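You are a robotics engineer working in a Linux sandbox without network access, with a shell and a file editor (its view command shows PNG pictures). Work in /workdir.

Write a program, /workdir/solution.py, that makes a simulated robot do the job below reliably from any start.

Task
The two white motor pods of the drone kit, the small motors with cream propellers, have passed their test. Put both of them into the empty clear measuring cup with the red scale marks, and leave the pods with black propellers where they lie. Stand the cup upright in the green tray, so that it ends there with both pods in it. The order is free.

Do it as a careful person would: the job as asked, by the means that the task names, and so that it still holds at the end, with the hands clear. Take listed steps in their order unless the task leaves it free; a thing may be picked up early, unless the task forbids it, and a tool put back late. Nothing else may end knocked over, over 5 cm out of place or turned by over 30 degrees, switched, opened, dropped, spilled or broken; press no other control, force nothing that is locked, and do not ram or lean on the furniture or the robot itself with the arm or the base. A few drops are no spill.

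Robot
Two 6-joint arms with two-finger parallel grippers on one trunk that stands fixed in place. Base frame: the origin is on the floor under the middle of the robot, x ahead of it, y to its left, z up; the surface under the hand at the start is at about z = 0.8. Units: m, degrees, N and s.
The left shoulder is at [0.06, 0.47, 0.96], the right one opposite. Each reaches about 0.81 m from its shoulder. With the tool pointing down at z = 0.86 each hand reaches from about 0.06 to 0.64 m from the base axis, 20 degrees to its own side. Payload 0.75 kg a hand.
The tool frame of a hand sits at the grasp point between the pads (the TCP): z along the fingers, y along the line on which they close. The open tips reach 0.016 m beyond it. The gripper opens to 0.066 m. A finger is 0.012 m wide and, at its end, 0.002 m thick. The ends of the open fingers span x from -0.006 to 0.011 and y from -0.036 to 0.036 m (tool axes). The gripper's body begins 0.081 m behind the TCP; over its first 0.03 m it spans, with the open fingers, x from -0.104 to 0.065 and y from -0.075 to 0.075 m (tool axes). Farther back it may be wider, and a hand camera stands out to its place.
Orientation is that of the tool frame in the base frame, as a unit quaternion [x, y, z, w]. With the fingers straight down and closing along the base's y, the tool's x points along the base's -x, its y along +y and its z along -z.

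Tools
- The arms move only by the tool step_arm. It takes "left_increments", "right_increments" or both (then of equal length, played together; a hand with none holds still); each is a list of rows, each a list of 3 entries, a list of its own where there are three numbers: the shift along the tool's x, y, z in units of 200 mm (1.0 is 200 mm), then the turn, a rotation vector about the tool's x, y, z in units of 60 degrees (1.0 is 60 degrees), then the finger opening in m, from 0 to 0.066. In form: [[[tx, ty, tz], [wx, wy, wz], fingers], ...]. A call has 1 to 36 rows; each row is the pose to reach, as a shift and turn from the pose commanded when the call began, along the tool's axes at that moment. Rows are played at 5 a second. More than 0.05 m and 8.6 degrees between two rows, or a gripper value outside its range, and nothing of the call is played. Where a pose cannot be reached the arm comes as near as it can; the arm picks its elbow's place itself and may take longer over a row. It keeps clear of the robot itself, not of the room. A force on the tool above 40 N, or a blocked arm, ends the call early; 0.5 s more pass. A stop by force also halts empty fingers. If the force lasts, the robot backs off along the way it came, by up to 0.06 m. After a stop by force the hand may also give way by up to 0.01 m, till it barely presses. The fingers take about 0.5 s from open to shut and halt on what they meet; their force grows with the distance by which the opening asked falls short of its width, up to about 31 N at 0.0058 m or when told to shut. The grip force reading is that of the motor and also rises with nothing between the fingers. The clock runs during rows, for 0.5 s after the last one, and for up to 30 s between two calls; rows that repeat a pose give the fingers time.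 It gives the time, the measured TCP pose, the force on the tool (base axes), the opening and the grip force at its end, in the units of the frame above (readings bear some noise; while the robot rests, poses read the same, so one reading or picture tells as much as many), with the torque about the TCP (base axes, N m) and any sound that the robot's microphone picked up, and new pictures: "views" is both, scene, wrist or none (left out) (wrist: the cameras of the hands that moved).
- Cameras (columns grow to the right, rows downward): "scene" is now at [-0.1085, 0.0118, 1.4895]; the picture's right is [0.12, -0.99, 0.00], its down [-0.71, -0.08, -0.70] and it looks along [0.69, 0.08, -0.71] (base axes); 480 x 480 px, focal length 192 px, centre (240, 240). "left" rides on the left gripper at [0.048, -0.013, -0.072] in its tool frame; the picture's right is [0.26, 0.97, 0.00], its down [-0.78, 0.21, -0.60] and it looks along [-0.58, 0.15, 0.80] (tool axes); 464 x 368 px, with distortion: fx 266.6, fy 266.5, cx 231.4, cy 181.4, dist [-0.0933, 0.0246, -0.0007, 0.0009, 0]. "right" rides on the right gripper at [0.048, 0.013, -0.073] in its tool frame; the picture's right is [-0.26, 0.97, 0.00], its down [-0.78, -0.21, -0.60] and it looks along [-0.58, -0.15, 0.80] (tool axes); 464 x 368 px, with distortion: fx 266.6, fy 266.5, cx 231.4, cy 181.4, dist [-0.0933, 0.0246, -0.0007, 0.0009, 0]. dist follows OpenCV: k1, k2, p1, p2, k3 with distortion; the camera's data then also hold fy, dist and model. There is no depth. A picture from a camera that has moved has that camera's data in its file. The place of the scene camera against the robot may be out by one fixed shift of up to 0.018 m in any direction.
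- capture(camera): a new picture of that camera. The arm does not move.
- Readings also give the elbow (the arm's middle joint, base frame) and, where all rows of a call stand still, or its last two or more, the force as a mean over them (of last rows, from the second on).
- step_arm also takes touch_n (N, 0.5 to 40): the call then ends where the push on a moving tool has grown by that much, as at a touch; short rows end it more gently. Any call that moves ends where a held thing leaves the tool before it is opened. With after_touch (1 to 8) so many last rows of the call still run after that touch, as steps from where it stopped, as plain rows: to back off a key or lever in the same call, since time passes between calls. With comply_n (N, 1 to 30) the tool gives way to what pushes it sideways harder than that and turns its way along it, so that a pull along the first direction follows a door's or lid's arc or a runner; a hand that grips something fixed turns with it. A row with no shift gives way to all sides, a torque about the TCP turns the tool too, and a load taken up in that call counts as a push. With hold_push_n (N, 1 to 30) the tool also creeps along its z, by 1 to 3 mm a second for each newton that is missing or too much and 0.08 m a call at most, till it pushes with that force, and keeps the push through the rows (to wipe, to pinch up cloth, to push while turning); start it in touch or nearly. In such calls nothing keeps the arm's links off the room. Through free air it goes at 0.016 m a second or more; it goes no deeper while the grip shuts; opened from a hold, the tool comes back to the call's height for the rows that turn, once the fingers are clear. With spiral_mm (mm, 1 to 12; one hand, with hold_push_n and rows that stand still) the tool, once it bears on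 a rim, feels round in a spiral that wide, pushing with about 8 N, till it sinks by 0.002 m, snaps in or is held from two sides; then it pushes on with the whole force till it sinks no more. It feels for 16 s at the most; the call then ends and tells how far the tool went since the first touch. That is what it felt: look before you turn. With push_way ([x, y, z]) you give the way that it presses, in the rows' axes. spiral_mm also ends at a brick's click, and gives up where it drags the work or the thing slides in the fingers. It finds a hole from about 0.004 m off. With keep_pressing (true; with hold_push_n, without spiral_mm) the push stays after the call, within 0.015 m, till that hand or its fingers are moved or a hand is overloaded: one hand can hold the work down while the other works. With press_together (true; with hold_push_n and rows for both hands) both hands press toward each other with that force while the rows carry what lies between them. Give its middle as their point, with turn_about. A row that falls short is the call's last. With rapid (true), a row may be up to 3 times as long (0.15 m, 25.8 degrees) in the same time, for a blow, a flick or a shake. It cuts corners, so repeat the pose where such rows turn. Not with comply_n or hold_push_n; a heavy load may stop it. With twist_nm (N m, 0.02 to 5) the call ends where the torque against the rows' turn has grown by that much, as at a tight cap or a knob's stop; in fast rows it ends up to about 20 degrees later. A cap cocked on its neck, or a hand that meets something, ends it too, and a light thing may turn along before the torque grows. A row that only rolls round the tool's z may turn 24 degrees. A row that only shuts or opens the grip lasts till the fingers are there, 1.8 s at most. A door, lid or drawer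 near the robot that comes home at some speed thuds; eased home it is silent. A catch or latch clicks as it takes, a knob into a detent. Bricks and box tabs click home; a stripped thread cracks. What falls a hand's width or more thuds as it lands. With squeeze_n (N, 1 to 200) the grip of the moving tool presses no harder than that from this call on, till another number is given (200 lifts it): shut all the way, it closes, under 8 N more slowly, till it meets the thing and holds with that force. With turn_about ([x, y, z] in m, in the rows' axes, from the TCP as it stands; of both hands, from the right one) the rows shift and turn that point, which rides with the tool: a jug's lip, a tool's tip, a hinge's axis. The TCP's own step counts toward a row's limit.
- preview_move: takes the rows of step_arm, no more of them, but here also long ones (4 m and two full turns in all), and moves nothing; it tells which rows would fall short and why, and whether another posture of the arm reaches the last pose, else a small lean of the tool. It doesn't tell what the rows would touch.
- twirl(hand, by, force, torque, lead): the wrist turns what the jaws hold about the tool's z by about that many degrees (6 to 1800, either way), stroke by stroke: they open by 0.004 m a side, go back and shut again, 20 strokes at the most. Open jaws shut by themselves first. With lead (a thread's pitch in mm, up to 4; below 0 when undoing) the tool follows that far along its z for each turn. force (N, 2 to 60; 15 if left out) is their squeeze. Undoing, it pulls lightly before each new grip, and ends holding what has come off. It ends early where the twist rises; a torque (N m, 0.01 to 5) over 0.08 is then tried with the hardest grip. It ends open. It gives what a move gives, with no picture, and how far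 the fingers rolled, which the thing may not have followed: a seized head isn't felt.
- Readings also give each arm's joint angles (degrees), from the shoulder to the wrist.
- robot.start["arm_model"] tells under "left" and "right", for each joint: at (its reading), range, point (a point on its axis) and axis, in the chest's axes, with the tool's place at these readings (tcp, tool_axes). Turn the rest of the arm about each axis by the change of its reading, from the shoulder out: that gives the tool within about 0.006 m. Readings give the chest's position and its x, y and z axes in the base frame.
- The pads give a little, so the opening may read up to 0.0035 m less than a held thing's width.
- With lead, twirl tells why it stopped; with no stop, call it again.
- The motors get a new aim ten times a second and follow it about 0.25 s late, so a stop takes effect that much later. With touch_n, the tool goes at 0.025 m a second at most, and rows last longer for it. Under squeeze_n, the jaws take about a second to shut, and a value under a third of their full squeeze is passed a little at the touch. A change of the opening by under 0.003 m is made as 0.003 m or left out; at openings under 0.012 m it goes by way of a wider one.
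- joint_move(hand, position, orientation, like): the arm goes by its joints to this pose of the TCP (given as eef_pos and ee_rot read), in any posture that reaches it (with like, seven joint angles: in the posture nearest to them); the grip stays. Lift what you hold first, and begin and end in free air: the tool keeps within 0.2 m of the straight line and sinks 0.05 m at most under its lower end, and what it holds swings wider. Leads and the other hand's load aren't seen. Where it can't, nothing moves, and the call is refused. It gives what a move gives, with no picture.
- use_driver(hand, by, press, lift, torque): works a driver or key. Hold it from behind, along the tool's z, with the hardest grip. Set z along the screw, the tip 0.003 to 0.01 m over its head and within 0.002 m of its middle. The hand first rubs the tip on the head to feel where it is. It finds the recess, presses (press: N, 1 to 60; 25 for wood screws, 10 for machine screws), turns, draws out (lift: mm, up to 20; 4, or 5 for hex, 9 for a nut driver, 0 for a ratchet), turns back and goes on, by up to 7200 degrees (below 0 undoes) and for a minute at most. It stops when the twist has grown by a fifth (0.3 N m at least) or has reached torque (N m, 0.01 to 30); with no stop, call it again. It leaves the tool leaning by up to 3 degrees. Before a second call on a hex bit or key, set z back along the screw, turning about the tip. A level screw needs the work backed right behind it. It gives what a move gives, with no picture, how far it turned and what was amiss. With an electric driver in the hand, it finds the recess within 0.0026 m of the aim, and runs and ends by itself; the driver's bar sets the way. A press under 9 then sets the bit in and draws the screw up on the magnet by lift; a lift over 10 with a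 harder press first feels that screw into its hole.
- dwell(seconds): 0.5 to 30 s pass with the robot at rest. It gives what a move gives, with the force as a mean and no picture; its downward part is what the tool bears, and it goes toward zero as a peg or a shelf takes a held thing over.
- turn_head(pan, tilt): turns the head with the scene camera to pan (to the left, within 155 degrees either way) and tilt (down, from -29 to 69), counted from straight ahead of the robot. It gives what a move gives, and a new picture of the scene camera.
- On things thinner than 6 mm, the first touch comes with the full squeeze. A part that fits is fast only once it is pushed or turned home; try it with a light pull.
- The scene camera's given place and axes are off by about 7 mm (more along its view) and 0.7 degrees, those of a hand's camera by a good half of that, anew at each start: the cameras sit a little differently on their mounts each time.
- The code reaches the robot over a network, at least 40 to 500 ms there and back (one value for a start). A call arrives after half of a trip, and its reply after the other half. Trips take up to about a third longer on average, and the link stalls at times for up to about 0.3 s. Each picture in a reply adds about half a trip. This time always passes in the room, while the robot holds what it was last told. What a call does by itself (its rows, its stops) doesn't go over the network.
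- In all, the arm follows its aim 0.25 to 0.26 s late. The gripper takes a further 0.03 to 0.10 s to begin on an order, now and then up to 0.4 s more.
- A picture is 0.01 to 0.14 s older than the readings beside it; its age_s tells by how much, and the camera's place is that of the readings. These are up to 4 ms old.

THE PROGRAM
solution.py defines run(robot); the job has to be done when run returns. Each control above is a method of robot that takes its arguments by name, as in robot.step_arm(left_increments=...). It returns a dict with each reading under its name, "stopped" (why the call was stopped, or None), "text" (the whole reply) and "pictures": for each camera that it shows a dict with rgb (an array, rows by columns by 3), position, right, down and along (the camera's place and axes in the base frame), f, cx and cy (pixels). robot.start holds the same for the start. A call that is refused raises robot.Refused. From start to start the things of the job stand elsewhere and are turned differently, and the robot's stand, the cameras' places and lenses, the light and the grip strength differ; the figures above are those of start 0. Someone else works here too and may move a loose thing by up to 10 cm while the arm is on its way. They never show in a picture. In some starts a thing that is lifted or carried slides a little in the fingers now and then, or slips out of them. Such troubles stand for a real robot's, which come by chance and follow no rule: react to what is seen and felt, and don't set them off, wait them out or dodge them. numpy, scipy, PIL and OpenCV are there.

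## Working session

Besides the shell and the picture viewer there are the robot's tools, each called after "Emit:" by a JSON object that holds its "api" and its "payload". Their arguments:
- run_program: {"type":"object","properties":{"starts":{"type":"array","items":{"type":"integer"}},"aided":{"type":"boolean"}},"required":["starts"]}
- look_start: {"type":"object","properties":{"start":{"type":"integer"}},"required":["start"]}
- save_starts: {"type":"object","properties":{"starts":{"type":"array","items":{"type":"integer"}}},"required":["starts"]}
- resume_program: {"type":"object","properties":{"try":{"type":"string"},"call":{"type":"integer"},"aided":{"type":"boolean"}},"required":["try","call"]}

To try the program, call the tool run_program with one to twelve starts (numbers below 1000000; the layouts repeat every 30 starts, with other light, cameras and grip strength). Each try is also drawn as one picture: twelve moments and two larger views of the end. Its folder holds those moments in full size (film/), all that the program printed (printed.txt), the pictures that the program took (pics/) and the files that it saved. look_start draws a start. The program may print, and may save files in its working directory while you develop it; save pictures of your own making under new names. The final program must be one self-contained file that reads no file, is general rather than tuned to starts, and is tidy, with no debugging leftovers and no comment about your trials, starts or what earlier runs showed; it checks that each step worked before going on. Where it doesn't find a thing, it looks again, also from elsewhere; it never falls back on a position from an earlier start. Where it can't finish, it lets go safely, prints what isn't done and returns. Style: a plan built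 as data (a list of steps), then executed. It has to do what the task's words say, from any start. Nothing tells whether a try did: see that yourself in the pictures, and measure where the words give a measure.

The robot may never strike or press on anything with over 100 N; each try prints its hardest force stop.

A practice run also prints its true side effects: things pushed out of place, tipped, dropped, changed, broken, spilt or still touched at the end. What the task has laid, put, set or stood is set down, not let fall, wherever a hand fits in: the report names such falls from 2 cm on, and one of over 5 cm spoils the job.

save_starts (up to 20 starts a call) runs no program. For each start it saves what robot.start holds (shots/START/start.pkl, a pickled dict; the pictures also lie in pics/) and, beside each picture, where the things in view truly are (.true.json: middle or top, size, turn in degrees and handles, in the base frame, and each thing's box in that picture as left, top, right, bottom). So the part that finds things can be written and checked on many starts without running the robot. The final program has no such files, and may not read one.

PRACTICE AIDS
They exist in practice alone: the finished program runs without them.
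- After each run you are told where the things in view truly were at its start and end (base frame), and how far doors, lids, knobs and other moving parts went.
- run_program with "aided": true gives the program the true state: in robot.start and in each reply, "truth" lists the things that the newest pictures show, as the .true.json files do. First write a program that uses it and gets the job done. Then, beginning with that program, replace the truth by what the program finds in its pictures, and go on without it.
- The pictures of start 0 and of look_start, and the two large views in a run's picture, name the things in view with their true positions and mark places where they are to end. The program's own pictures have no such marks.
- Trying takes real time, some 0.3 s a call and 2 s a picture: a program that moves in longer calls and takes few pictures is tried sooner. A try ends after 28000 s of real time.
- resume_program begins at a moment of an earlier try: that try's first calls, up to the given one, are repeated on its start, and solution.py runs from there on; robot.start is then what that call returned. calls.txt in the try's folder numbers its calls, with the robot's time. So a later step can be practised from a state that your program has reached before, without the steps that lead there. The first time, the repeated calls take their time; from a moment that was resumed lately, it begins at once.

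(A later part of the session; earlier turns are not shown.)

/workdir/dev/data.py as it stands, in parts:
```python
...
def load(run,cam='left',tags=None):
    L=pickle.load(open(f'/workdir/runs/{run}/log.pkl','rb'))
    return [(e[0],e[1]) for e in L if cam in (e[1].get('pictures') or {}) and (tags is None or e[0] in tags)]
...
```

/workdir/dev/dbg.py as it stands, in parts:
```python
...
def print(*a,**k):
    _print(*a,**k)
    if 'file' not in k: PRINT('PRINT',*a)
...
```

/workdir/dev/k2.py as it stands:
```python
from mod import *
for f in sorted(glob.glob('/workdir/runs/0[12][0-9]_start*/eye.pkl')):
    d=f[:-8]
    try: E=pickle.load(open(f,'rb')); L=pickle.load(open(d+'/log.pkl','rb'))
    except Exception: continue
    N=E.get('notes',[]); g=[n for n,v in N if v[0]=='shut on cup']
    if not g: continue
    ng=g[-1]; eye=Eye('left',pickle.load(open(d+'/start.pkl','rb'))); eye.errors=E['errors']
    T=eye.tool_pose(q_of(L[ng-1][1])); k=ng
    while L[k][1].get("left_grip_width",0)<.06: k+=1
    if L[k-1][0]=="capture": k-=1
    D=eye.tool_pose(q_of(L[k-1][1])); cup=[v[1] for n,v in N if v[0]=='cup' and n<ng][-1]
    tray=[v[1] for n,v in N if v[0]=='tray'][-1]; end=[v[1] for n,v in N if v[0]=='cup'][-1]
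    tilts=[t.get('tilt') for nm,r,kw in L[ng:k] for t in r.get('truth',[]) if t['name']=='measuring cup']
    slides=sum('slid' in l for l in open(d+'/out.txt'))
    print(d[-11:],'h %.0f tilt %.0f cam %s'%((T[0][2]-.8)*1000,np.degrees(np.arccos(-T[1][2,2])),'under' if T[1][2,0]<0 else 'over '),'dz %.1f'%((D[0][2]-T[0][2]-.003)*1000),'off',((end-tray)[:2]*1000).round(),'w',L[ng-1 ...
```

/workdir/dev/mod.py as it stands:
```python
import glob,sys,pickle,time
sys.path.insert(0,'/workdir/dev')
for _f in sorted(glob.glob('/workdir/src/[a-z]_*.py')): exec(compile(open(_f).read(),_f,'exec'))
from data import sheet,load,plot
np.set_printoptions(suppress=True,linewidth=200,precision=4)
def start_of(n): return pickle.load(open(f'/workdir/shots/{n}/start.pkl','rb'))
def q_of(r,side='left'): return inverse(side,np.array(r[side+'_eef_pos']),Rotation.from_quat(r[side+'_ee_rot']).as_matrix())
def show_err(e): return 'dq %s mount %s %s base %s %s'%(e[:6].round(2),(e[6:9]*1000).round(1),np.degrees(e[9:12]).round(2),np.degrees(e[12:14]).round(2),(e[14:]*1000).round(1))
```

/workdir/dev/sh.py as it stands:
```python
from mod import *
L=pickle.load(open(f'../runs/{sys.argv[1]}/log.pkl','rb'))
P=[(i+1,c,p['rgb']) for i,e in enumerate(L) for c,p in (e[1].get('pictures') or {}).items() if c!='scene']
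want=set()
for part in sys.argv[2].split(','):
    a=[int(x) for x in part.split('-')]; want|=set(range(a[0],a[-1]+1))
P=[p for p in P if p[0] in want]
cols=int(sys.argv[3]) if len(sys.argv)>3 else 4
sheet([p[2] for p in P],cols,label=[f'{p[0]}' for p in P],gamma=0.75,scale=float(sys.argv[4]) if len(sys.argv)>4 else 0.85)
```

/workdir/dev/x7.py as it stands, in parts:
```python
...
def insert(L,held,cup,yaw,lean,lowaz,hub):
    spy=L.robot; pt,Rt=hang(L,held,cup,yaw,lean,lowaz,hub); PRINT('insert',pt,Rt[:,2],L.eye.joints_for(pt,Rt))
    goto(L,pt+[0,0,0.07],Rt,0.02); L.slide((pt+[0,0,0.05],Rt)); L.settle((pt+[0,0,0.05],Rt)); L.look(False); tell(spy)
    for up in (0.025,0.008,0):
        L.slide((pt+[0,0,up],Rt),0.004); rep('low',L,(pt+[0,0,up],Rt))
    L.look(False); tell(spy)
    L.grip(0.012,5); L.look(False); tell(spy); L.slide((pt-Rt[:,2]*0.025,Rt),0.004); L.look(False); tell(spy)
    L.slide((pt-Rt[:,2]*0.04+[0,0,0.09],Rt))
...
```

```bash
cd /workdir/dev; cat > /tmp/a.py <<'E'
import sys; sys.path.insert(0,'/workdir/dev')
from mod import *
L=pickle.load(open('/workdir/runs/025_start8/log.pkl','rb'))
for i in range(250,261):
    nm,r,kw=L[i-1]
    print(i,nm,r.get('t'),r.get('left_eef_pos'),r.get('left_ee_rot'),r.get('left_grip_width'),r.get('left_finger_force'),r.get('left_ft_force'),r.get('stopped'),len(kw.get('left_increments',[])))
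    for t in r.get('truth',[]):
        if t['name']=='measuring cup': print('     ',t)
print(L[258][1]['text'][:1500])
from scipy.spatial.transform import Rotation as R
print(R.from_quat(L[256][1]['left_ee_rot']).as_matrix())
E
python /tmp/a.py; python k2.py; python sh.py 025_start8 244,250,262-266 4 0.7
```

```text
250 capture None None None None None None None 0
      {'name': 'measuring cup', 'centre': [0.418, 0.187, 0.84], 'size': [0.06, 0.058, 0.08], 'yaw': 98.0, 'tilt': 0, 'foot_top_z': [0.8, 0.88]}
251 step_arm 552.2 [0.4469, 0.2102, 0.8794] [0.663, 0.477, -0.46, 0.348] 0.0659 0.0 [4.2, 1.4, 5.9] None 10
      {'name': 'measuring cup', 'centre': [0.418, 0.187, 0.84], 'size': [0.06, 0.058, 0.08], 'yaw': 98.0, 'tilt': 0, 'foot_top_z': [0.8, 0.88]}
252 step_arm 554.4 [0.4392, 0.1918, 0.8713] [0.663, 0.477, -0.459, 0.349] 0.0659 0.1 [4.4, 1.2, 5.3] None 8
      {'name': 'measuring cup', 'centre': [0.418, 0.187, 0.84], 'size': [0.06, 0.058, 0.08], 'yaw': 98.0, 'tilt': 0, 'foot_top_z': [0.8, 0.88]}
253 step_arm 555.7 [0.4396, 0.1913, 0.8713] [0.666, 0.474, -0.459, 0.347] 0.0659 0.1 [-15.4, 3.2, 5.6] None 4
      {'name': 'measuring cup', 'centre': [0.418, 0.187, 0.84], 'size': [0.06, 0.058, 0.08], 'yaw': 98.0, 'tilt': 0, 'foot_top_z': [0.8, 0.88]}
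254 step_arm 557.0 [0.4389, 0.1922, 0.8695] [0.664, 0.475, -0.463, 0.346] 0.0659 0.1 [-4.9, 0.0, 4.9] None 4
      {'name': 'measuring cup', 'centre': [0.418, 0.187, 0.84], 'size': [0.06, 0.058, 0.08], 'yaw': 98.0, 'tilt': 0, 'foot_top_z': [0.8, 0.88]}
255 step_arm 558.4 [0.4392, 0.1926, 0.8693] [0.663, 0.477, -0.463, 0.346] 0.0659 0.0 [14.2, -3.1, -8.9] None 4
      {'name': 'measuring cup', 'centre': [0.418, 0.187, 0.84], 'size': [0.06, 0.058, 0.08], 'yaw': 98.0, 'tilt': 0, 'foot_top_z': [0.8, 0.88]}
256 step_arm 559.8 [0.4385, 0.1923, 0.8701] [0.665, 0.476, -0.46, 0.346] 0.0659 0.0 [17.2, -1.8, -10.7] None 4
      {'name': 'measuring cup', 'centre': [0.418, 0.187, 0.84], 'size': [0.06, 0.058, 0.08], 'yaw': 98.0, 'tilt': 0, 'foot_top_z': [0.8, 0.88]}
257 step_arm 562.5 [0.438, 0.1921, 0.8704] [0.665, 0.477, -0.46, 0.345] 0.0525 22.4 [8.3, -2.4, -1.2] None 9
      {'name': 'measuring cup', 'centre': [0.418, 0.187, 0.841], 'size': [0.06, 0.058, 0.08], 'yaw': 98.0, 'tilt': 0, 'foot_top_z': [0.8, 0.881]}
258 step_arm 565.0 [0.4346, 0.1926, 0.9054] [0.667, 0.474, -0.462, 0.341] 0.0514 22.9 [13.8, -2.8, -9.1] None 10
      {'name': 'measuring cup', 'centre': [0.416, 0.189, 0.867], 'size': [0.06, 0.058, 0.08], 'yaw': 104.0, 'tilt': 32, 'foot_top_z': [0.811, 0.923]}
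259 step_arm 568.2 [0.3976, 0.1037, 0.911] [0.666, 0.477, -0.463, 0.338] 0.0022 0.0 [-7.4, 3.7, 0.5] stopped in row 10 (left hand): the held thing left the tool; the commanded pose is now the measured one 22
      {'name': 'measuring cup', 'centre': [0.398, 0.132, 0.827], 'size': [0.06, 0.058, 0.08], 'yaw': 144.0, 'tilt': 86, 'foot_top_z': [0.782, 0.871]}
260 step_arm 570.1 [0.3977, 0.1037, 0.9111] [0.666, 0.477, -0.463, 0.338] 0.0659 0.1 [-2.8, 0.9, 1.0] None 5
      {'name': 'measuring cup', 'centre': [0.398, 0.132, 0.827], 'size': [0.06, 0.058, 0.08], 'yaw': 144.0, 'tilt': 86, 'foot_top_z': [0.782, 0.871]}
t: 568.2
left_eef_pos: [0.3976, 0.1037, 0.911]
left_ee_rot: [0.666, 0.477, -0.463, 0.338]
left_ft_force: [-7.4, 3.7, 0.5]
left_moment: [0.19, -0.2, 0.34]
left_grip_width: 0.0022
left_finger_force: 0.0
left_joint angles: [25.4, 33.2, 0.0, 98.3, 79.1, 71.6, -129.1]
left_elbow: [0.253, 0.378, 1.178]
right_eef_pos: [0.5183, -0.4316, 1.0707]
right_ee_rot: [0.472, 0.882, -0.001, -0.002]
right_ft_force: [0.6, -0.7, 0.2]
right_moment: [-0.01, 0.01, -0.02]
right_grip_width: 0.0659
right_finger_force: 0.1
right_joint angles: [4.8, 21.5, 0.0, 58.3, 0.0, 100.4, 61.0]
right_elbow: [0.225, -0.4561, 1.217]
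left joints allow a turn about the tool's z of: [40.0, -300.0]
chest position: [0.0001, -0.0, 0.96]
chest axes: [[1.0, 0.0, 0.0], [0.0, 1.0, 0.0], [0.0, 0.0, 1.0]]
head pan, tilt: [16.1, 51.7]
stopped in row 10 (left hand): the held thing left the tool; the commanded pose is now the measured one
[[ 0.1221  0.9514 -0.2826]
 [ 0.3169 -0.3072 -0.8973]
 [-0.9406  0.02   -0.339 ]]
/016_start0 h 51 tilt 65 cam under dz 1.7 off [-1. -1.] w 0.0526 0.0524 true tilt 1 slides 0
016_start34 h 52 tilt 65 cam under dz 1.1 off [-12.  52.] w 0.0526 0.0526 true tilt 1 slides 0
016_start41 h 55 tilt 65 cam under dz 0.1 off [29. 73.] w 0.0535 0.0535 true tilt 1 slides 0
016_start46 h 51 tilt 65 cam under dz 0.5 off [25. 55.] w 0.0527 0.0527 true tilt 1 slides 0
018_start41 h 53 tilt 55 cam under dz 0.9 off [-32.  76.] w 0.0532 0.0531 true tilt 1 slides 0
018_start42 h 50 tilt 50 cam under dz 1.2 off [-2. -1.] w 0.053 0.053 true tilt 1 slides 0
018_start43 h 52 tilt 50 cam over  dz 0.8 off [0. 1.] w 0.0533 0.0533 true tilt 1 slides 0
018_start44 h 52 tilt 65 cam under dz 0.9 off [ 3. -1.] w 0.0533 0.0533 true tilt 0 slides 0
018_start45 h 52 tilt 60 cam under dz 1.4 off [ 1. -0.] w 0.0528 0.0528 true tilt 1 slides 0
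019_start31 h 52 tilt 40 cam under dz 0.7 off [ 0. -1.] w 0.0531 0.0531 true tilt 1 slides 0
019_start32 h 53 tilt 65 cam under dz 0.9 off [1. 0.] w 0.0529 0.0529 true tilt 1 slides 0
019_start33 h 51 tilt 65 cam under dz -0.9 off [40. 59.] w 0.0527 0.052 true tilt 1 slides 4
019_start35 h 51 tilt 35 cam over  dz 1.0 off [ 1. -0.] w 0.0531 0.0531 true tilt 1 slides 0
019_start36 h 52 tilt 65 cam under dz 0.9 off [ 1. -2.] w 0.0526 0.0526 true tilt 1 slides 0
019_start43 h 52 tilt 50 cam under dz -1.5 off [-1.  5.] w 0.053 0.0523 true tilt 2 slides 3
020_start37 h 52 tilt 65 cam under dz 0.8 off [ 1. -1.] w 0.0529 0.0529 true tilt 1 slides 0
020_start38 h 52 tilt 65 cam under dz 1.2 off [ 1. -2.] w 0.0529 0.0529 true tilt 1 slides 0
020_start39 h 52 tilt 60 cam under dz -0.1 off [1. 5.] w 0.0524 0.0518 true tilt 2 slides 3
020_start40 h 53 tilt 65 cam under dz 0.6 off [ 1. -1.] w 0.0533 0.0533 true tilt 1 slides 1
020_start47 h 51 tilt 65 cam under dz 1.5 off [3. 0.] w 0.053 0.053 true tilt 1 slides 0
020_start49 h 50 tilt 65 cam under dz 1.1 off [-1.  4.] w 0.0528 0.0513 true tilt 3 slides 2
020_start50 h 52 tilt 65 cam under dz -1.9 off [1. 2.] w 0.0531 0.052 true tilt 1 slides 2
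021_start51 h 53 tilt 60 cam under dz 0.9 off [ 1. -0.] w 0.0536 0.0536 true tilt None slides 0
021_start52 h 52 tilt 65 cam under dz 1.5 off [ 2. -1.] w 0.0532 0.0532 true tilt None slides 0
021_start53 h 54 tilt 65 cam under dz 0.2 off [ 0. -0.] w 0.0537 0.0537 true tilt None slides 0
021_start54 h 55 tilt 50 cam under dz 0.0 off [ 1. -2.] w 0.0536 0.0536 true tilt None slides 0
021_start55 h 51 tilt 50 cam over  dz 1.4 off [-4.  2.] w 0.053 0.053 true tilt None slides 0
021_start56 h 51 tilt 65 cam under dz 10.2 off [ -5. -16.] w 0.0527 0.0531 true tilt None slides 0
021_start57 h 52 tilt 65 cam under dz 1.0 off [1. 1.] w 0.053 0.0532 true tilt None slides 0
/025_start1 h 53 tilt 65 cam under dz 1.3 off [-1. -1.] w 0.053 0.053 true tilt 1 slides 0
/025_start2 h 50 tilt 65 cam under dz 2.4 off [ 1. -2.] w 0.0528 0.0528 true tilt 1 slides 0
/025_start5 h 52 tilt 65 cam under dz 0.1 off [3. 1.] w 0.0529 0.0518 true tilt 1 slides 0
/025_start6 h 52 tilt 65 cam under dz 1.3 off [3. 0.] w 0.0529 0.0529 true tilt 1 slides 0
/025_start8 h 52 tilt 65 cam under dz 36.7 off [ 373. -298.] w 0.0525 0.0022 true tilt 86 slides 0
/025_start9 h 52 tilt 65 cam under dz 1.1 off [0. 1.] w 0.0524 0.0524 true tilt 1 slides 0
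```

View /tmp/a.png

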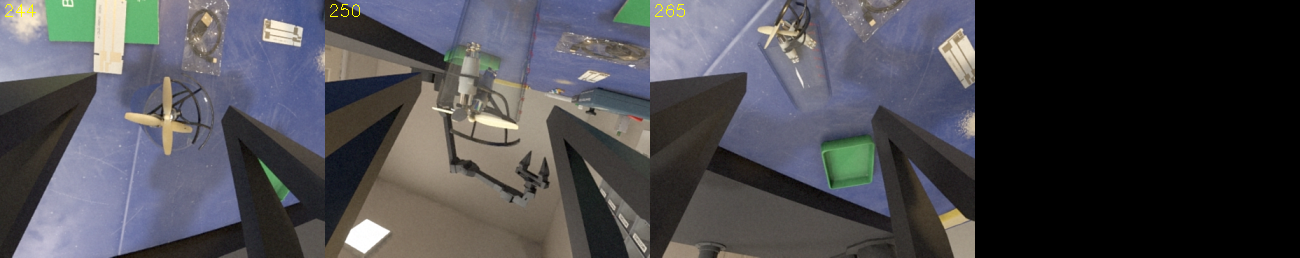

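```bash
cd /workdir/dev; cat > /tmp/gen.py <<'E'
import sys; sys.path.insert(0,'/workdir/dev')
from mod import *
L=pickle.load(open('/workdir/runs/025_start8/log.pkl','rb'))
a=L[257][2]; b=L[258][2]
print({k:v for k,v in a.items() if k!='left_increments'}, np.round([r[0] for r in a['left_increments']],4))
open('/workdir/solution.py','w').write('''
import numpy as np
A=%r
B=%r
def show(tag,r):
    c=[t for t in r.get('truth',[]) if t['name']=='measuring cup']
    print(tag,r.get('t'),r['left_eef_pos'],r['left_grip_width'],r['left_finger_force'],r.get('stopped'),[(t['centre'],t['yaw'],t['tilt']) for t in c])
def run(robot):
    show('start',robot.start)
    last=np.zeros(6)
    for row in A:
        now=np.r_[row[0],row[1]]; d=now-last; last=now
        show('a',robot.step_arm(left_increments=[[d[:3].tolist(),d[3:].tolist(),0.0]]))
    for i in range(4): show('wait',robot.dwell(seconds=0.5))
    last=np.zeros(6)
    for row in B:
        now=np.r_[row[0],row[1]]; d=now-last; last=now
        r=robot.step_arm(left_increments=[[d[:3].tolist(),d[3:].tolist(),0.0]]); show('b',r)
        if r['left_grip_width']<.02: break
'''%(a['left_increments'],b['left_increments']))
E
python /tmp/gen.py
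```

```text
{} [[-0.0041 -0.0127 -0.0009]
 [-0.0287 -0.0131 -0.0096]
 [-0.0542 -0.0125 -0.0186]
 [-0.0783 -0.0141 -0.0269]
 [-0.1032 -0.0143 -0.0357]
 [-0.1279 -0.0149 -0.0444]
 [-0.1524 -0.0159 -0.0529]
 [-0.1765 -0.0174 -0.0613]
 [-0.1765 -0.0174 -0.0613]
 [-0.1765 -0.0174 -0.0613]]
```

Emit:
{"api": "resume_program", "payload": {"try": "025_start8", "call": 257, "aided": true}}

```text
start 8: the program ran to its end; ended at 591 s after 36 calls; force stops 0; side effects: nut cup is still touched; picture: runs/026_start8/film.png
truly, at the start (base frame, m): white clockwise motor pod middle [0.654, 0.169, 0.82], turned 2.0 degrees; measuring cup middle [0.418, 0.187, 0.84], turned 98.0 degrees; white clockwise motor pod middle [0.578, 0.102, 0.816], turned -63.0 degrees; green pass tray top [0.307, -0.05, 0.803], turned 52.0 degrees; pass tray middle [0.307, -0.05, 0.811], turned 52.0 degrees; arm card middle [0.497, 0.234, 0.804], turned 177.0 degrees; zip bag middle [0.508, 0.118, 0.803], its own corners [[0.462, 0.15, 0.804], [0.458, 0.092, 0.805], [0.552, 0.086, 0.802], [0.556, 0.144, 0.805]], 100% lying open; guide cover middle [0.56, 0.24, 0.803], turned to -0.0 degrees (shut 0.0, open 178.0); build guide middle [0.56, 0.24, 0.802], turned -86.0 degrees; hub power key middle [0.523, 0.423, 0.806], slid to -0.0 (shut 0.0, open 0.002); arm card middle [0.532, -0.025, 0.801], turned -88.0 degrees; arm card middle [0.591, 0.231, 0.806], turned 180.0 degrees; black anticlockwise motor pod middle [0.589, 0.166, 0.821], turned 87.0 degrees; arm card middle [0.597, 0.242, 0.804], turned -180.0 degrees; propeller middle [0.601, 0.184, 0.806], turned to 1.3 degrees (shut 0.0, open 360.0); flight hub middle [0.55, 0.45, 0.809], turned -90.0 degrees
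truly, at the end (base frame, m): white clockwise motor pod middle [0.331, -0.034, 0.904], turned -11.0 degrees; measuring cup middle [0.312, -0.042, 0.869], turned 101.0 degrees; green pass tray top [0.307, -0.051, 0.803], turned 52.0 degrees; propeller middle [0.322, -0.011, 0.899], turned to 53.5 degrees (shut 0.0, open 360.0); pass tray middle [0.307, -0.051, 0.811], turned 52.0 degrees; arm card middle [0.532, -0.025, 0.801], turned -88.0 degrees; charger start key middle [0.603, -0.436, 0.833], slid to -0.0 (shut 0.0, open 0.002); charger mode slider middle [0.602, -0.366, 0.838], slid to 0.0 (shut 0.0, open 0.032); zip bag middle [0.508, 0.118, 0.803], its own corners [[0.462, 0.15, 0.804], [0.458, 0.092, 0.805], [0.552, 0.086, 0.804], [0.556, 0.144, 0.806]], 100% lying open; flight cell middle [0.518, -0.458, 0.804], turned 19.0 degrees; flight cell middle [0.51, -0.402, 0.804], turned 6.0 degrees; flight cell middle [0.51, -0.514, 0.804], turned 32.0 degrees; flight cell middle [0.518, -0.346, 0.804], turned -7.0 degrees; cell charger middle [0.64, -0.4, 0.817], turned -90.0 degrees; throttle dial middle [0.6, -0.22, 0.852], turned to 0.0 degrees (shut 0.0, open 120.0); spare clockwise propeller middle [0.504, -0.616, 0.807], turned -98.0 degrees
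truly, parts that move: guide cover turns from 0 (shut) to 178 (open) degrees: -0 at the start, -0 to -0 on the way, -0 at the end; hub power key slides from 0 (shut) to 2 (open) mm: -0 at the start, -0 to -0 on the way, -0 at the end; propeller turns from 0 (shut) to 360 (open) degrees: 1.3 at the start, 1.3 to 53.5 on the way, 53.5 at the end; charger start key slides from 0 (shut) to 2 (open) mm: -0 at the start, -0 to -0 on the way, -0 at the end; throttle dial turns from 0 (shut) to 120 (open) degrees: 0 at the start, 0 to 0 on the way, 0 at the end; propeller turns from 0 (shut) to 360 (open) degrees: 1.3 at the start, 1.3 to 1.3 on the way, 1.3 at the end; propeller turns from 0 (shut) to 360 (open) degrees: 0 at the start, 0 to 0 on the way, 0 at the end; test key slides from 0 (shut) to 2 (open) mm: -0 at the start, -0 to -0 on the way, -0 at the end
0.4333, 0.1928, 0.9047] 0.0529 23.0 None [([0.413, 0.186, 0.872], 100.0, 10)]
a 569.4 [0.4333, 0.1928, 0.9051] 0.0529 23.3 None [([0.413, 0.186, 0.873], 100.0, 10)]
a 570.1 [0.4334, 0.193, 0.905] 0.0529 22.6 None [([0.413, 0.186, 0.873], 100.0, 10)]
wait 571.2 [0.4334, 0.193, 0.9054] 0.0529 22.8 None [([0.413, 0.186, 0.873], 100.0, 10)]
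wait 572.2 [0.4335, 0.1929, 0.9056] 0.0529 22.8 None [([0.413, 0.186, 0.874], 100.0, 10)]
wait 573.3 [0.4335, 0.1928, 0.9059] 0.0529 23.0 None [([0.413, 0.186, 0.874], 100.0, 10)]
wait 574.3 [0.4335, 0.1928, 0.9061] 0.0529 23.3 None [([0.413, 0.186, 0.874], 100.0, 10)]
b 575.1 [0.433, 0.1927, 0.9052] 0.0529 23.6 None [([0.413, 0.186, 0.873], 99.0, 10)]
b 575.8 [0.4293, 0.1812, 0.9045] 0.0529 23.4 None [([0.409, 0.175, 0.872], 99.0, 9)]
b 576.6 [0.4251, 0.17, 0.9054] 0.0529 23.3 None [([0.405, 0.164, 0.873], 99.0, 9)]
b 577.3 [0.4204, 0.1595, 0.9062] 0.0529 23.4 None [([0.4, 0.153, 0.874], 99.0, 9)]
b 578.1 [0.4164, 0.1482, 0.9065] 0.0529 23.4 None [([0.396, 0.142, 0.874], 99.0, 9)]
b 578.8 [0.4118, 0.1376, 0.9068] 0.0536 25.9 None [([0.391, 0.129, 0.867], 101.0, 31)]
b 579.6 [0.4066, 0.1273, 0.9067] 0.0533 25.1 None [([0.386, 0.119, 0.867], 101.0, 31)]
b 580.3 [0.402, 0.1158, 0.9086] 0.0533 25.4 None [([0.381, 0.108, 0.869], 101.0, 31)]
b 581.1 [0.3968, 0.1051, 0.9098] 0.0533 25.0 None [([0.376, 0.097, 0.87], 101.0, 31)]
b 581.8 [0.392, 0.0944, 0.91] 0.0533 25.2 None [([0.371, 0.086, 0.87], 100.0, 31)]
b 582.6 [0.3868, 0.0824, 0.9057] 0.0533 25.1 None [([0.365, 0.075, 0.866], 101.0, 31)]
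b 583.4 [0.3819, 0.073, 0.9063] 0.0533 24.9 None [([0.36, 0.065, 0.866], 101.0, 31)]
b 584.1 [0.3774, 0.0623, 0.9067] 0.0533 25.1 None [([0.356, 0.055, 0.867], 101.0, 31)]
b 584.9 [0.3717, 0.0521, 0.9072] 0.0533 25.5 None [([0.35, 0.044, 0.867], 101.0, 31)]
b 585.6 [0.3681, 0.04, 0.9064] 0.0533 24.9 None [([0.346, 0.033, 0.866], 101.0, 31)]
b 586.4 [0.3633, 0.0294, 0.907] 0.0533 24.8 None [([0.341, 0.022, 0.867], 101.0, 31)]
b 587.1 [0.3589, 0.0191, 0.9072] 0.0533 24.8 None [([0.337, 0.011, 0.867], 101.0, 31)]
b 588.0 [0.355, 0.0082, 0.9085] 0.0533 25.2 None [([0.333, 0.001, 0.869], 101.0, 31)]
b 588.7 [0.3493, -0.0024, 0.9077] 0.0533 24.6 None [([0.327, -0.01, 0.868], 101.0, 31)]
b 589.5 [0.3444, -0.013, 0.9083] 0.0533 25.0 None [([0.322, -0.02, 0.868], 101.0, 31)]
b 590.2 [0.338, -0.0228, 0.9084] 0.0533 24.7 None [([0.316, -0.031, 0.868], 101.0, 31)]
b 591.0 [0.3341, -0.0343, 0.9092] 0.0533 24.4 None [([0.312, -0.042, 0.869], 101.0, 31)]
```

```bash
cd /workdir; head -14 runs/026_start8/printed.txt; cat src/d_cup.py src/f_bench.py; sed -n 1,114p src/a_geometry.py
```

```text
start 562.5 [0.4381, 0.1923, 0.8704] 0.0525 23.1 None [([0.418, 0.187, 0.841], 98.0, 0)]
a 563.2 [0.4364, 0.1925, 0.87] 0.0525 22.8 None [([0.416, 0.188, 0.84], 98.0, 0)]
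a 564.0 [0.4353, 0.1926, 0.8747] 0.0529 0.9 None [([0.415, 0.188, 0.845], 98.0, 1)]
a 564.8 [0.4358, 0.1928, 0.8811] 0.0529 23.2 None [([0.415, 0.186, 0.849], 100.0, 10)]
a 565.5 [0.4359, 0.1925, 0.8857] 0.0529 23.1 None [([0.415, 0.186, 0.854], 100.0, 10)]
a 566.4 [0.4354, 0.1924, 0.8907] 0.0529 22.8 None [([0.415, 0.186, 0.859], 100.0, 10)]
a 567.1 [0.4334, 0.193, 0.8947] 0.0529 22.8 None [([0.413, 0.186, 0.863], 99.0, 10)]
a 567.9 [0.4338, 0.1928, 0.8995] 0.0529 22.2 None [([0.413, 0.186, 0.868], 100.0, 10)]
a 568.6 [0.4333, 0.1928, 0.9047] 0.0529 23.0 None [([0.413, 0.186, 0.872], 100.0, 10)]
a 569.4 [0.4333, 0.1928, 0.9051] 0.0529 23.3 None [([0.413, 0.186, 0.873], 100.0, 10)]
a 570.1 [0.4334, 0.193, 0.905] 0.0529 22.6 None [([0.413, 0.186, 0.873], 100.0, 10)]
wait 571.2 [0.4334, 0.193, 0.9054] 0.0529 22.8 None [([0.413, 0.186, 0.873], 100.0, 10)]
wait 572.2 [0.4335, 0.1929, 0.9056] 0.0529 22.8 None [([0.413, 0.186, 0.874], 100.0, 10)]
wait 573.3 [0.4335, 0.1928, 0.9059] 0.0529 23.0 None [([0.413, 0.186, 0.874], 100.0, 10)]


# ---------------------------------------------------------------- the cup

CUP_HEIGHT, CUP_FOOT, CUP_RIM, CUP_WALL = 0.08, 0.0238, 0.029, 0.001


def cup_radius(height):
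    return CUP_FOOT + (CUP_RIM - CUP_FOOT) * height / CUP_HEIGHT


class Cup:
    """The upright cup: the middle of its foot, and how well it showed there."""

    def __init__(self, place, score):
        self.place, self.score = place, score

    def balls(self):
        height, angle = every(np.linspace(0.004, CUP_HEIGHT - 0.001, 9), np.radians(np.arange(0, 360, 12)))
        radius = cup_radius(height) - 0.001
        return np.c_[self.place + np.c_[radius * np.cos(angle), radius * np.sin(angle), height], np.full(len(height), 0.001)]

    def shows(self, view):
        """How well one view shows edges, of any kind, close to the cup's; 1 if too little of it is in view to tell."""
        spots = table_grid(self.place, 0.003, 0.0004)[..., :2].reshape(-1, 2)
        step, seen = cup_edges(view, spots, self.place[2], 0.0, 96, 0.074)
        stretches = (np.tanh(step / 0.05) / (1 + (step / 0.9) ** 4) * seen).reshape(len(spots), -1, 24).mean(2)
        share = np.abs(stretches).mean(1) / np.maximum(seen.mean(1), 0.1)
        return float(share.max()) if seen.mean(1).min() > 0.1 else 1.0


@lru_cache(16)
def brightness(view):
    return cv2.GaussianBlur(np.log(view.rgb.astype(np.float32).max(-1) + 10), (0, 0), 0.7)


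def cup_edges(view, spots, floor, reach, count, top):
    """For cups at these spots: how much darker it is inside their sides and near foot, and where that is in view."""
    to_camera = view.place[:2] - spots
    apart = np.linalg.norm(to_camera, axis=1)[:, None]
    graze = np.arccos(np.minimum(cup_radius(view.place[2] - floor) / np.maximum(apart, 1e-6), 1.0))
    side, foot = np.linspace(0.006, top, count), np.linspace(-0.85, 0.85, count)
    height = np.r_[side, side, 0 * foot]
    angle = np.arctan2(to_camera[:, 1:], to_camera[:, :1]) + graze * np.r_[np.ones(count), -np.ones(count), foot]
    margin = np.maximum(reach, 1.3 * np.hypot(apart, view.place[2] - floor - 0.04) / view.focal[0])
    ends = []
    for radius in (cup_radius(height) + margin, cup_radius(height) - margin):
        ends.append(view.project(np.stack([spots[:, :1] + radius * np.cos(angle), spots[:, 1:] + radius * np.sin(angle),
                                           floor + height + 0 * angle], -1)))
    seen = view.sees(ends[0]) & view.sees(ends[1]) & (graze > 0.7)
    return sample(brightness(view), ends[0]) - sample(brightness(view), ends[1]), seen


def cup_score(views, spots, floor, reach, count):
    edges, share = 0.0, 0.0
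    for view in views:
        step, seen = cup_edges(view, spots, floor, reach, count, 0.064)
        edges, share = edges + (np.tanh(step / 0.07) / (1 + (step / 0.55) ** 4) * seen).mean(1), share + seen.mean(1)
    return edges / (share + 0.5)


def refine_cup(views, spot, floor):
    for step in (0.001, 0.0003):
        spots = table_grid(spot, 3 * step, step)[..., :2].reshape(-1, 2)
        score = cup_score(views, spots, floor, 0.0, 20)
        weight = np.maximum(score - score.max() + 0.03, 0)
        spot = weight @ spots / weight.sum()
    return Cup(np.r_[spot, floor], float(score.max()))


def locate_cup(views, near, half, floor=TABLE):
    """The best place for the cup within a square."""
    spots = table_grid(near, half, 0.003)[..., :2]
    score = cup_score(views, spots.reshape(-1, 2), floor, 0.002, 6).reshape(spots.shape[:2])
    peaks = score == ndimage.maximum_filter(score, 3)
    return max((refine_cup(views, spot, floor) for spot in spots[peaks][np.argsort(-score[peaks])[:8]]),
               key=lambda cup: cup.score)


# ---------------------------------------------------------------- searching the bench

TRAY_SIZE, TRAY_HEIGHT, TRAY_FLOOR = np.array([0.12, 0.085]), 0.022, 0.003


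def mosaic(views, grid, measure):
    """Weighted sum over the views of a measure of their pixels at each point of a grid, and the sum of the weights."""
    total, seen = 0.0, 0.0
    for view in views:
        uv, offset = view.project(grid), grid - view.place
        distance = np.linalg.norm(offset, axis=-1)
        weight = view.sees(uv) * (offset @ view.axes[:, 2] > 0.3 * distance) * (offset[..., 2] / distance) ** 4
        total, seen = total + sample(measure(view).astype(np.float32), uv) * weight, seen + weight
    return total, seen


def small_cream_things(view):
    r, g, b = np.moveaxis(view.rgb.astype(np.float32) + 5, -1, 0)
    small = stands_out(dark_and_pale(view, 1)[..., 1], 13)
    return np.clip(small / 0.6 - 0.4, 0, 1) * (r > b) * (r < 1.5 * g) * (g < 1.1 * r)


def thin_black_things(view):
    return thin_dark_lines(view) * np.clip(2 - view.rgb.max(-1) / 45, 0, 1)


def likely_pod_spots(views, middle, half):
    """Places where thin black and small cream things lie together, likeliest first."""
    grid, promise = table_grid(middle, half, 0.002, TABLE + 0.02), 1.0
    for measure in (thin_black_things, small_cream_things):
        total, seen = (cv2.GaussianBlur(a, (0, 0), 10) for a in mosaic(views, grid, measure))
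        promise = promise * total / (seen + 0.1)
    promise = cv2.GaussianBlur(promise, (0, 0), 14)
    peaks = (promise == ndimage.maximum_filter(promise, 41)) & (promise > 0)
    return list(grid[peaks][np.argsort(-promise[peaks])])


def green_things(view):
    r, g, b = np.moveaxis(view.rgb.astype(np.float32) + 4, -1, 0)
    return np.clip((np.minimum(g / r - 0.1, g / b) - 1.05) / 0.15, 0, 1)


class Tray:
    def __init__(self, place, yaw, score):
        self.place, self.yaw, self.score = place, yaw, score

    def spare(self, cup):
        """Gap between the foot of a cup at this place and the nearest wall (below zero: not inside)."""
        local = (cup - self.place) @ turn(2, self.yaw)
        return (TRAY_SIZE / 2 - 0.003 - np.abs(local[:2])).min() - CUP_FOOT

    def balls(self):
        edge = np.linspace(-0.5, 0.5, 13)
        rim = np.concatenate([np.c_[edge, 0 * edge + side][:, ::order] for side in (-0.5, 0.5) for order in (1, -1)])
        local = np.c_[rim * TRAY_SIZE, np.full(len(rim), TRAY_HEIGHT - 0.002)]
        return np.c_[self.place + local @ turn(2, self.yaw).T, np.full(len(rim), 0.002)]

    def shows(self, view):
        """How well the green in one view agrees with the tray's outline there; 1 if too little of it is in view to tell."""
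        grid = table_grid(self.place, 0.12, 0.003, TABLE + TRAY_HEIGHT)
        beyond = [(np.abs((points - self.place) @ turn(2, self.yaw))[..., :2] - TRAY_SIZE / 2).max(-1) for points in
                  (grid, view.place + (grid - view.place) * (view.place[2] - TABLE) / (view.place[2] - grid[..., 2:]))]
        uv = view.project(grid)
        seen, green = view.sees(uv) & ((grid - view.place) @ view.axes[:, 2] > 0.02), sample(green_things(view), uv) > 0.3
        inside, outside = seen & (beyond[0] < -0.003), seen & (np.minimum(*beyond) > 0.012)
        either = inside.sum() + (green & outside).sum()
        return (green & inside).sum() / either if either > 40 else 1.0


def locate_tray(views, near, half):
    """The best place within a square for a green rectangle of the tray's size with nothing green around it."""
    grid = table_grid(near, half + 0.09, 0.002, TABLE + 0.6 * TRAY_HEIGHT)
    green, seen = mosaic(views, grid, green_things)
    green, seen = green / (seen + 0.02), seen / (seen + 0.02)
    patch, scores, yaws = table_grid(np.zeros(2), 0.09, 0.002), [], np.arange(0, 180, 3)
    for yaw in yaws:
        beyond = (np.abs(patch @ turn(2, yaw))[..., :2] - TRAY_SIZE / 2).max(-1)
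        shares = []
        for band in (beyond < 0) & (beyond > -0.02), (beyond > 0) & (beyond < 0.014):
            total, count = (cv2.filter2D(a, -1, band / band.sum())[45:-45, 45:-45] for a in (green, seen))
            shares.append(total / np.maximum(count, 0.5))
        scores.append(shares[0] - shares[1])
    scores = np.array(scores)
    best = np.unravel_index(scores.argmax(), scores.shape)[0]
    weight = np.maximum(scores[best] - scores.max() + 0.04, 0)
    place = np.average(grid[45:-45, 45:-45].reshape(-1, 3), 0, weight.ravel())
    return Tray(np.r_[place[:2], TABLE], float(yaws[best]), float(scores.max()))
import copy
from functools import lru_cache

import cv2
import numpy as np
from scipy import ndimage
from scipy.sparse import coo_matrix
from scipy.spatial import cKDTree
from scipy.spatial.transform import Rotation

TABLE = 0.8
UP = np.array([0.0, 0.0, 1.0])
SHOULDER = {"left": np.array([0.06, 0.47, 0.96]), "right": np.array([0.06, -0.47, 0.96])}
MIRROR = {"left": -1.0, "right": 1.0}
ELBOW_OFFSET, UPPER_ARM, FOREARM, HAND = 0.05955, 0.3, 0.3, 0.19973
WIDE_OPEN = 0.066


class Trouble(Exception):
    """A step of the job could not be done."""


class Slipped(Trouble):
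    """What the fingers held may no longer be between them."""


# ---------------------------------------------------------------- geometry

def unit(v):
    v = np.asarray(v, float)
    return v / np.maximum(np.linalg.norm(v, axis=-1, keepdims=True), 1e-12)


def turn(axis, degrees):
    """Rotation matrices about base axis 0, 1 or 2; degrees may be an array."""
    a = np.radians(np.asarray(degrees, float))
    i, j = (axis + 1) % 3, (axis + 2) % 3
    m = np.zeros(a.shape + (3, 3))
    m[..., axis, axis] = 1.0
    m[..., i, i] = m[..., j, j] = np.cos(a)
    m[..., j, i] = np.sin(a)
    m[..., i, j] = -np.sin(a)
    return m


def spin(vector):
    return Rotation.from_rotvec(vector).as_matrix()


def spin_of(matrix):
    return Rotation.from_matrix(matrix).as_rotvec()


def angle_between(a, b):
    return np.degrees(np.arccos(np.clip((np.sum(a * b, axis=(-1, -2)) - 1) / 2, -1, 1)))


def flipped(m):
    return np.swapaxes(m, -1, -2)


def undone(pose):
    """The pose of the outer frame as seen from the frame with this pose."""
    return -pose[0] @ pose[1], pose[1].T


def every(*choices):
    """All combinations of the choices, as one flat array for each."""
    return [g.ravel() for g in np.meshgrid(*choices, indexing="ij")]


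def tool_axes(azimuth, tilt, roll=0.0):
    """Fingers down, leaning by tilt toward azimuth, then rolled about their own axis."""
    return turn(2, azimuth) @ turn(1, 180.0 - np.asarray(tilt, float)) @ turn(2, roll)


def bearing(side, point):
    d = np.asarray(point)[:2] - SHOULDER[side][:2]
    return np.degrees(np.arctan2(d[1], d[0]))


def forward(side, q):
    """Tool place and axes for six joint angles (degrees)."""
    q, s = np.asarray(q, float), MIRROR[side]
    axes = turn(2, s * q[..., 0]) @ turn(1, q[..., 1])
    place = SHOULDER[side] + axes @ np.array([ELBOW_OFFSET, 0.0, UPPER_ARM])
    axes = axes @ turn(1, q[..., 2])
    place = place + axes[..., 2] * FOREARM
    axes = axes @ turn(2, s * q[..., 3]) @ turn(1, q[..., 4]) @ turn(2, s * q[..., 5])
    return place + axes[..., 2] * HAND, axes


def inverse(side, place, axes):
    """Joint angles for a tool pose; out of reach the elbow comes out straight."""
    s = MIRROR[side]
    w = place - axes[..., 2] * HAND - SHOULDER[side]
    upper, lean = np.hypot(ELBOW_OFFSET, UPPER_ARM), np.arctan2(ELBOW_OFFSET, UPPER_ARM)
    waist, out = np.degrees(np.arctan2(w[..., 1], w[..., 0])), np.hypot(w[..., 0], w[..., 1])
    bend = np.arccos(np.clip((out ** 2 + w[..., 2] ** 2 - upper ** 2 - FOREARM ** 2) / (2 * upper * FOREARM), -1, 1))
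    shoulder = np.arctan2(out, w[..., 2]) - np.arctan2(FOREARM * np.sin(bend), upper + FOREARM * np.cos(bend)) - lean
    shoulder, elbow = np.degrees(shoulder), np.degrees(bend + lean)
    m = flipped(turn(2, waist) @ turn(1, shoulder + elbow)) @ axes
    wrist = np.degrees([np.arctan2(m[..., 1, 2], m[..., 0, 2]), np.arccos(np.clip(m[..., 2, 2], -1, 1)),
                        np.arctan2(m[..., 2, 1], -m[..., 2, 0])])
    return np.stack([s * waist, shoulder, elbow, s * wrist[0], wrist[1], s * wrist[2]], -1)


JOINT_LOW = np.array([-120.0, -60.0, 12.0, -150.0, 4.0, -173.0])
JOINT_HIGH = np.array([120.0, 70.0, 170.0, 150.0, 124.0, 173.0])


def joint_room(q):
    """Degrees left to the nearest joint limit or singular posture."""
    return np.minimum(q - JOINT_LOW, JOINT_HIGH - q).min(-1)
```

```bash
cd /workdir/dev; cat k7.py lay.py mod.py; python -c "
import lay,numpy as np
print([n for n in dir(lay) if not n.startswith('_')])"
```

```text
# pinch + release feasibility for random rest poses, and change for the logged ones
from mod import *
old={}; exec(''.join(open(f).read() for f in sorted(glob.glob('/tmp/src_v4/[a-g]_*.py'))),old)
class R: start=start_of(0)
arm=Arm(R,'left')
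def describe(pod,pinch):
    if pinch is None: return 'none'
    P,A=pinch; ah=A[:,2]@pod.axes; tip=(P+TIP*A[:,2]-pod.place)@pod.axes
    return 'slant %.0f skew %.0f tip r %.1f a %.0f'%(abs(np.degrees(np.arctan2(ah[1],ah[0]))),np.degrees(np.arccos(min(1,abs(A[:,1]@pod.axes[:,2])))),np.hypot(*tip[:2])*1000,np.degrees(np.arctan2(tip[1],tip[0])))
for run in ('020_start37','020_start40','024_start1','024_start6','024_start9'):
    N=pickle.load(open(f'../runs/{run}/eye.pkl','rb'))['notes']; L=[v[2] for n,v in N if v[0]=='pods at' and v[2]]
    for pods in (L[0],L[-1]) if run=='024_start9' else (L[0],):
        pods=[Pod(p['place'],p['axes'],p['blade'],p['white']) for p in pods]; W=sorted((p for p in pods if p.white),key=lambda p:p.place[0])
        for i,p in enumerate(W):
            ob=balls_of([q for q in pods if q not in W[:i+1]]); t=time.time(); new=plan_pinch(arm,p,ob,.0005); t=time.time()-t
            print(run[-7:],p.axes[2].round(2),'| old',describe(p,old['plan_pinch'](arm,p,ob,.0005)),'| new',describe(p,new),'%.1fs'%t)
rng=np.random.default_rng(0)
for up,h in (([.73,.68,-.09],.004),([.73,-.68,-.09],.004),([1,0,-.09],.004),([-.8,0,.6],.027)):
  for x in (.45,.62,.70):
    res=[]
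    for yaw in range(0,360,30):
        u=unit(up); a=unit(np.cross(u,[0,.1,1])); A=turn(2,yaw)@np.array([a,np.cross(u,a),u]); p=Pod(np.array([x,.1,.8+h]),A,np.degrees(np.arctan2(u[0],-u[1])),True)
        pin=plan_pinch(arm,p,np.zeros((0,4)),.0005)
        if pin is None: res.append('--'); continue
        held=Pinched(p.carried(undone(pin))); cup=Cup(np.array([.35,.15,.8]),1)
        try: P,T=Release(arm,held,cup,[],np.zeros((0,4))).anywhere(False); res.append('%.0f'%((held.carried((P,T)).at(POD_MIDDLE)[2]-.8)*1000))
        except Trouble: res.append('xx')
    print(up,x,' '.join(res),flush=True)
from mod import *
import json
def things(n):
    T=[]
    for f in glob.glob(f'/workdir/shots/{n}/pics/*.true.json'): T+=json.load(open(f))['things']
    return T
def layout(n):
    T=things(n); g=lambda s:next((t for t in T if t['name']==s),None)
    W={tuple(t['centre']) for t in T if 'white clock' in t['name']}; return g('measuring cup'),g('pass tray'),W,g('build guide')
if __name__=='__main__':
  for n in range(30):
    c,t,W,b=layout(n); d=lambda o:round(float(np.linalg.norm(np.array(o['centre'][:2])-SHOULDER['left'][:2])),2)
    print(n,'cup',c and c['centre'][:2],c and d(c),'tray',t['centre'][:2],d(t),t['yaw'],'shift',b and (np.array(b['centre'][:2])-[.56,.24]).round(2),'bright',int(start_of(n)['pictures']['left']['rgb'].mean()))
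import glob,sys,pickle,time
sys.path.insert(0,'/workdir/dev')
for _f in sorted(glob.glob('/workdir/src/[a-z]_*.py')): exec(compile(open(_f).read(),_f,'exec'))
from data import sheet,load,plot
np.set_printoptions(suppress=True,linewidth=200,precision=4)
def start_of(n): return pickle.load(open(f'/workdir/shots/{n}/start.pkl','rb'))
def q_of(r,side='left'): return inverse(side,np.array(r[side+'_eef_pos']),Rotation.from_quat(r[side+'_ee_rot']).as_matrix())
def show_err(e): return 'dq %s mount %s %s base %s %s'%(e[:6].round(2),(e[6:9]*1000).round(1),np.degrees(e[9:12]).round(2),np.degrees(e[12:14]).round(2),(e[14:]*1000).round(1))
['AT_A_GLANCE', 'Arm', 'BALL_SIZES', 'BENCH_HALF', 'BENCH_MIDDLE', 'BLADE_LEVEL', 'BODY', 'CLEAR_CUP', 'CRUISE', 'CUP_FOOT', 'CUP_HEIGHT', 'CUP_LIFT', 'CUP_RIM', 'CUP_WALL', 'Cup', 'ELBOW_OFFSET', 'Eye', 'FINGER', 'FOREARM', 'GUARD_LEVEL', 'GUARD_RADIUS', 'GUARD_SPAN', 'HAND', 'HAND_BOXES', 'IN_PASSING', 'IN_THE_CUP', 'JOINT_HIGH', 'JOINT_LOW', 'Job', 'LEAST_CUP', 'LEAST_CUP_GRIP', 'LEAST_HELD', 'LEAST_PINCH', 'LEAST_TRAY', 'MIRROR', 'ON_THE_BENCH', 'PINCH_OPENING', 'PLAN', 'POD_BALANCE', 'POD_MIDDLE', 'Pinched', 'Pod', 'RELEASE_OPENING', 'Release', 'Rotation', 'SHOULDER', 'SLEEVE_LEVEL', 'STAND_EDGE', 'STAND_OFF', 'SURVEY', 'Slipped', 'TABLE', 'TIP', 'TRAY_FLOOR', 'TRAY_HEIGHT', 'TRAY_SIZE', 'Tray', 'Trouble', 'UP', 'UPPER_ARM', 'View', 'WIDE_OPEN', 'angle_between', 'balls_of', 'bearing', 'between', 'blade_sections', 'body_sections', 'box_distance', 'brightness', 'cKDTree', 'camera_axes', 'clamp_sections', 'clear_of_robot', 'clearance', 'climb', 'confirm_pods', 'coo_matrix', 'copy', 'cup_edges', 'cup_radius', 'cup_score', 'cv2', 'dark_and_pale', 'detect_pods', 'every', 'finger_corners', 'flipped', 'forward', 'glob', 'green_things', 'guard_arc', 'guard_sections',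 'guess_pods', 'hand_clearance', 'hand_heights', 'inverse', 'joint_play', 'joint_room', 'json', 'layout', 'likely_pod_spots', 'load', 'locate_cup', 'locate_tray', 'lru_cache', 'mosaic', 'ndimage', 'note', 'np', 'pickle', 'plan_carry', 'plan_lift', 'plan_pinch', 'plot', 'pod_balls', 'pod_clues', 'q_of', 'recognise_pods', 'refine_cup', 'rest_heights', 'run', 'sample', 'sections', 'sheet', 'show_err', 'small_cream_things', 'spin', 'spin_of', 'stands_out', 'start_of', 'struts', 'sys', 'table_features', 'table_grid', 'thin_black_things', 'thin_dark_lines', 'things', 'time', 'tool_axes', 'turn', 'undone', 'unit']
```

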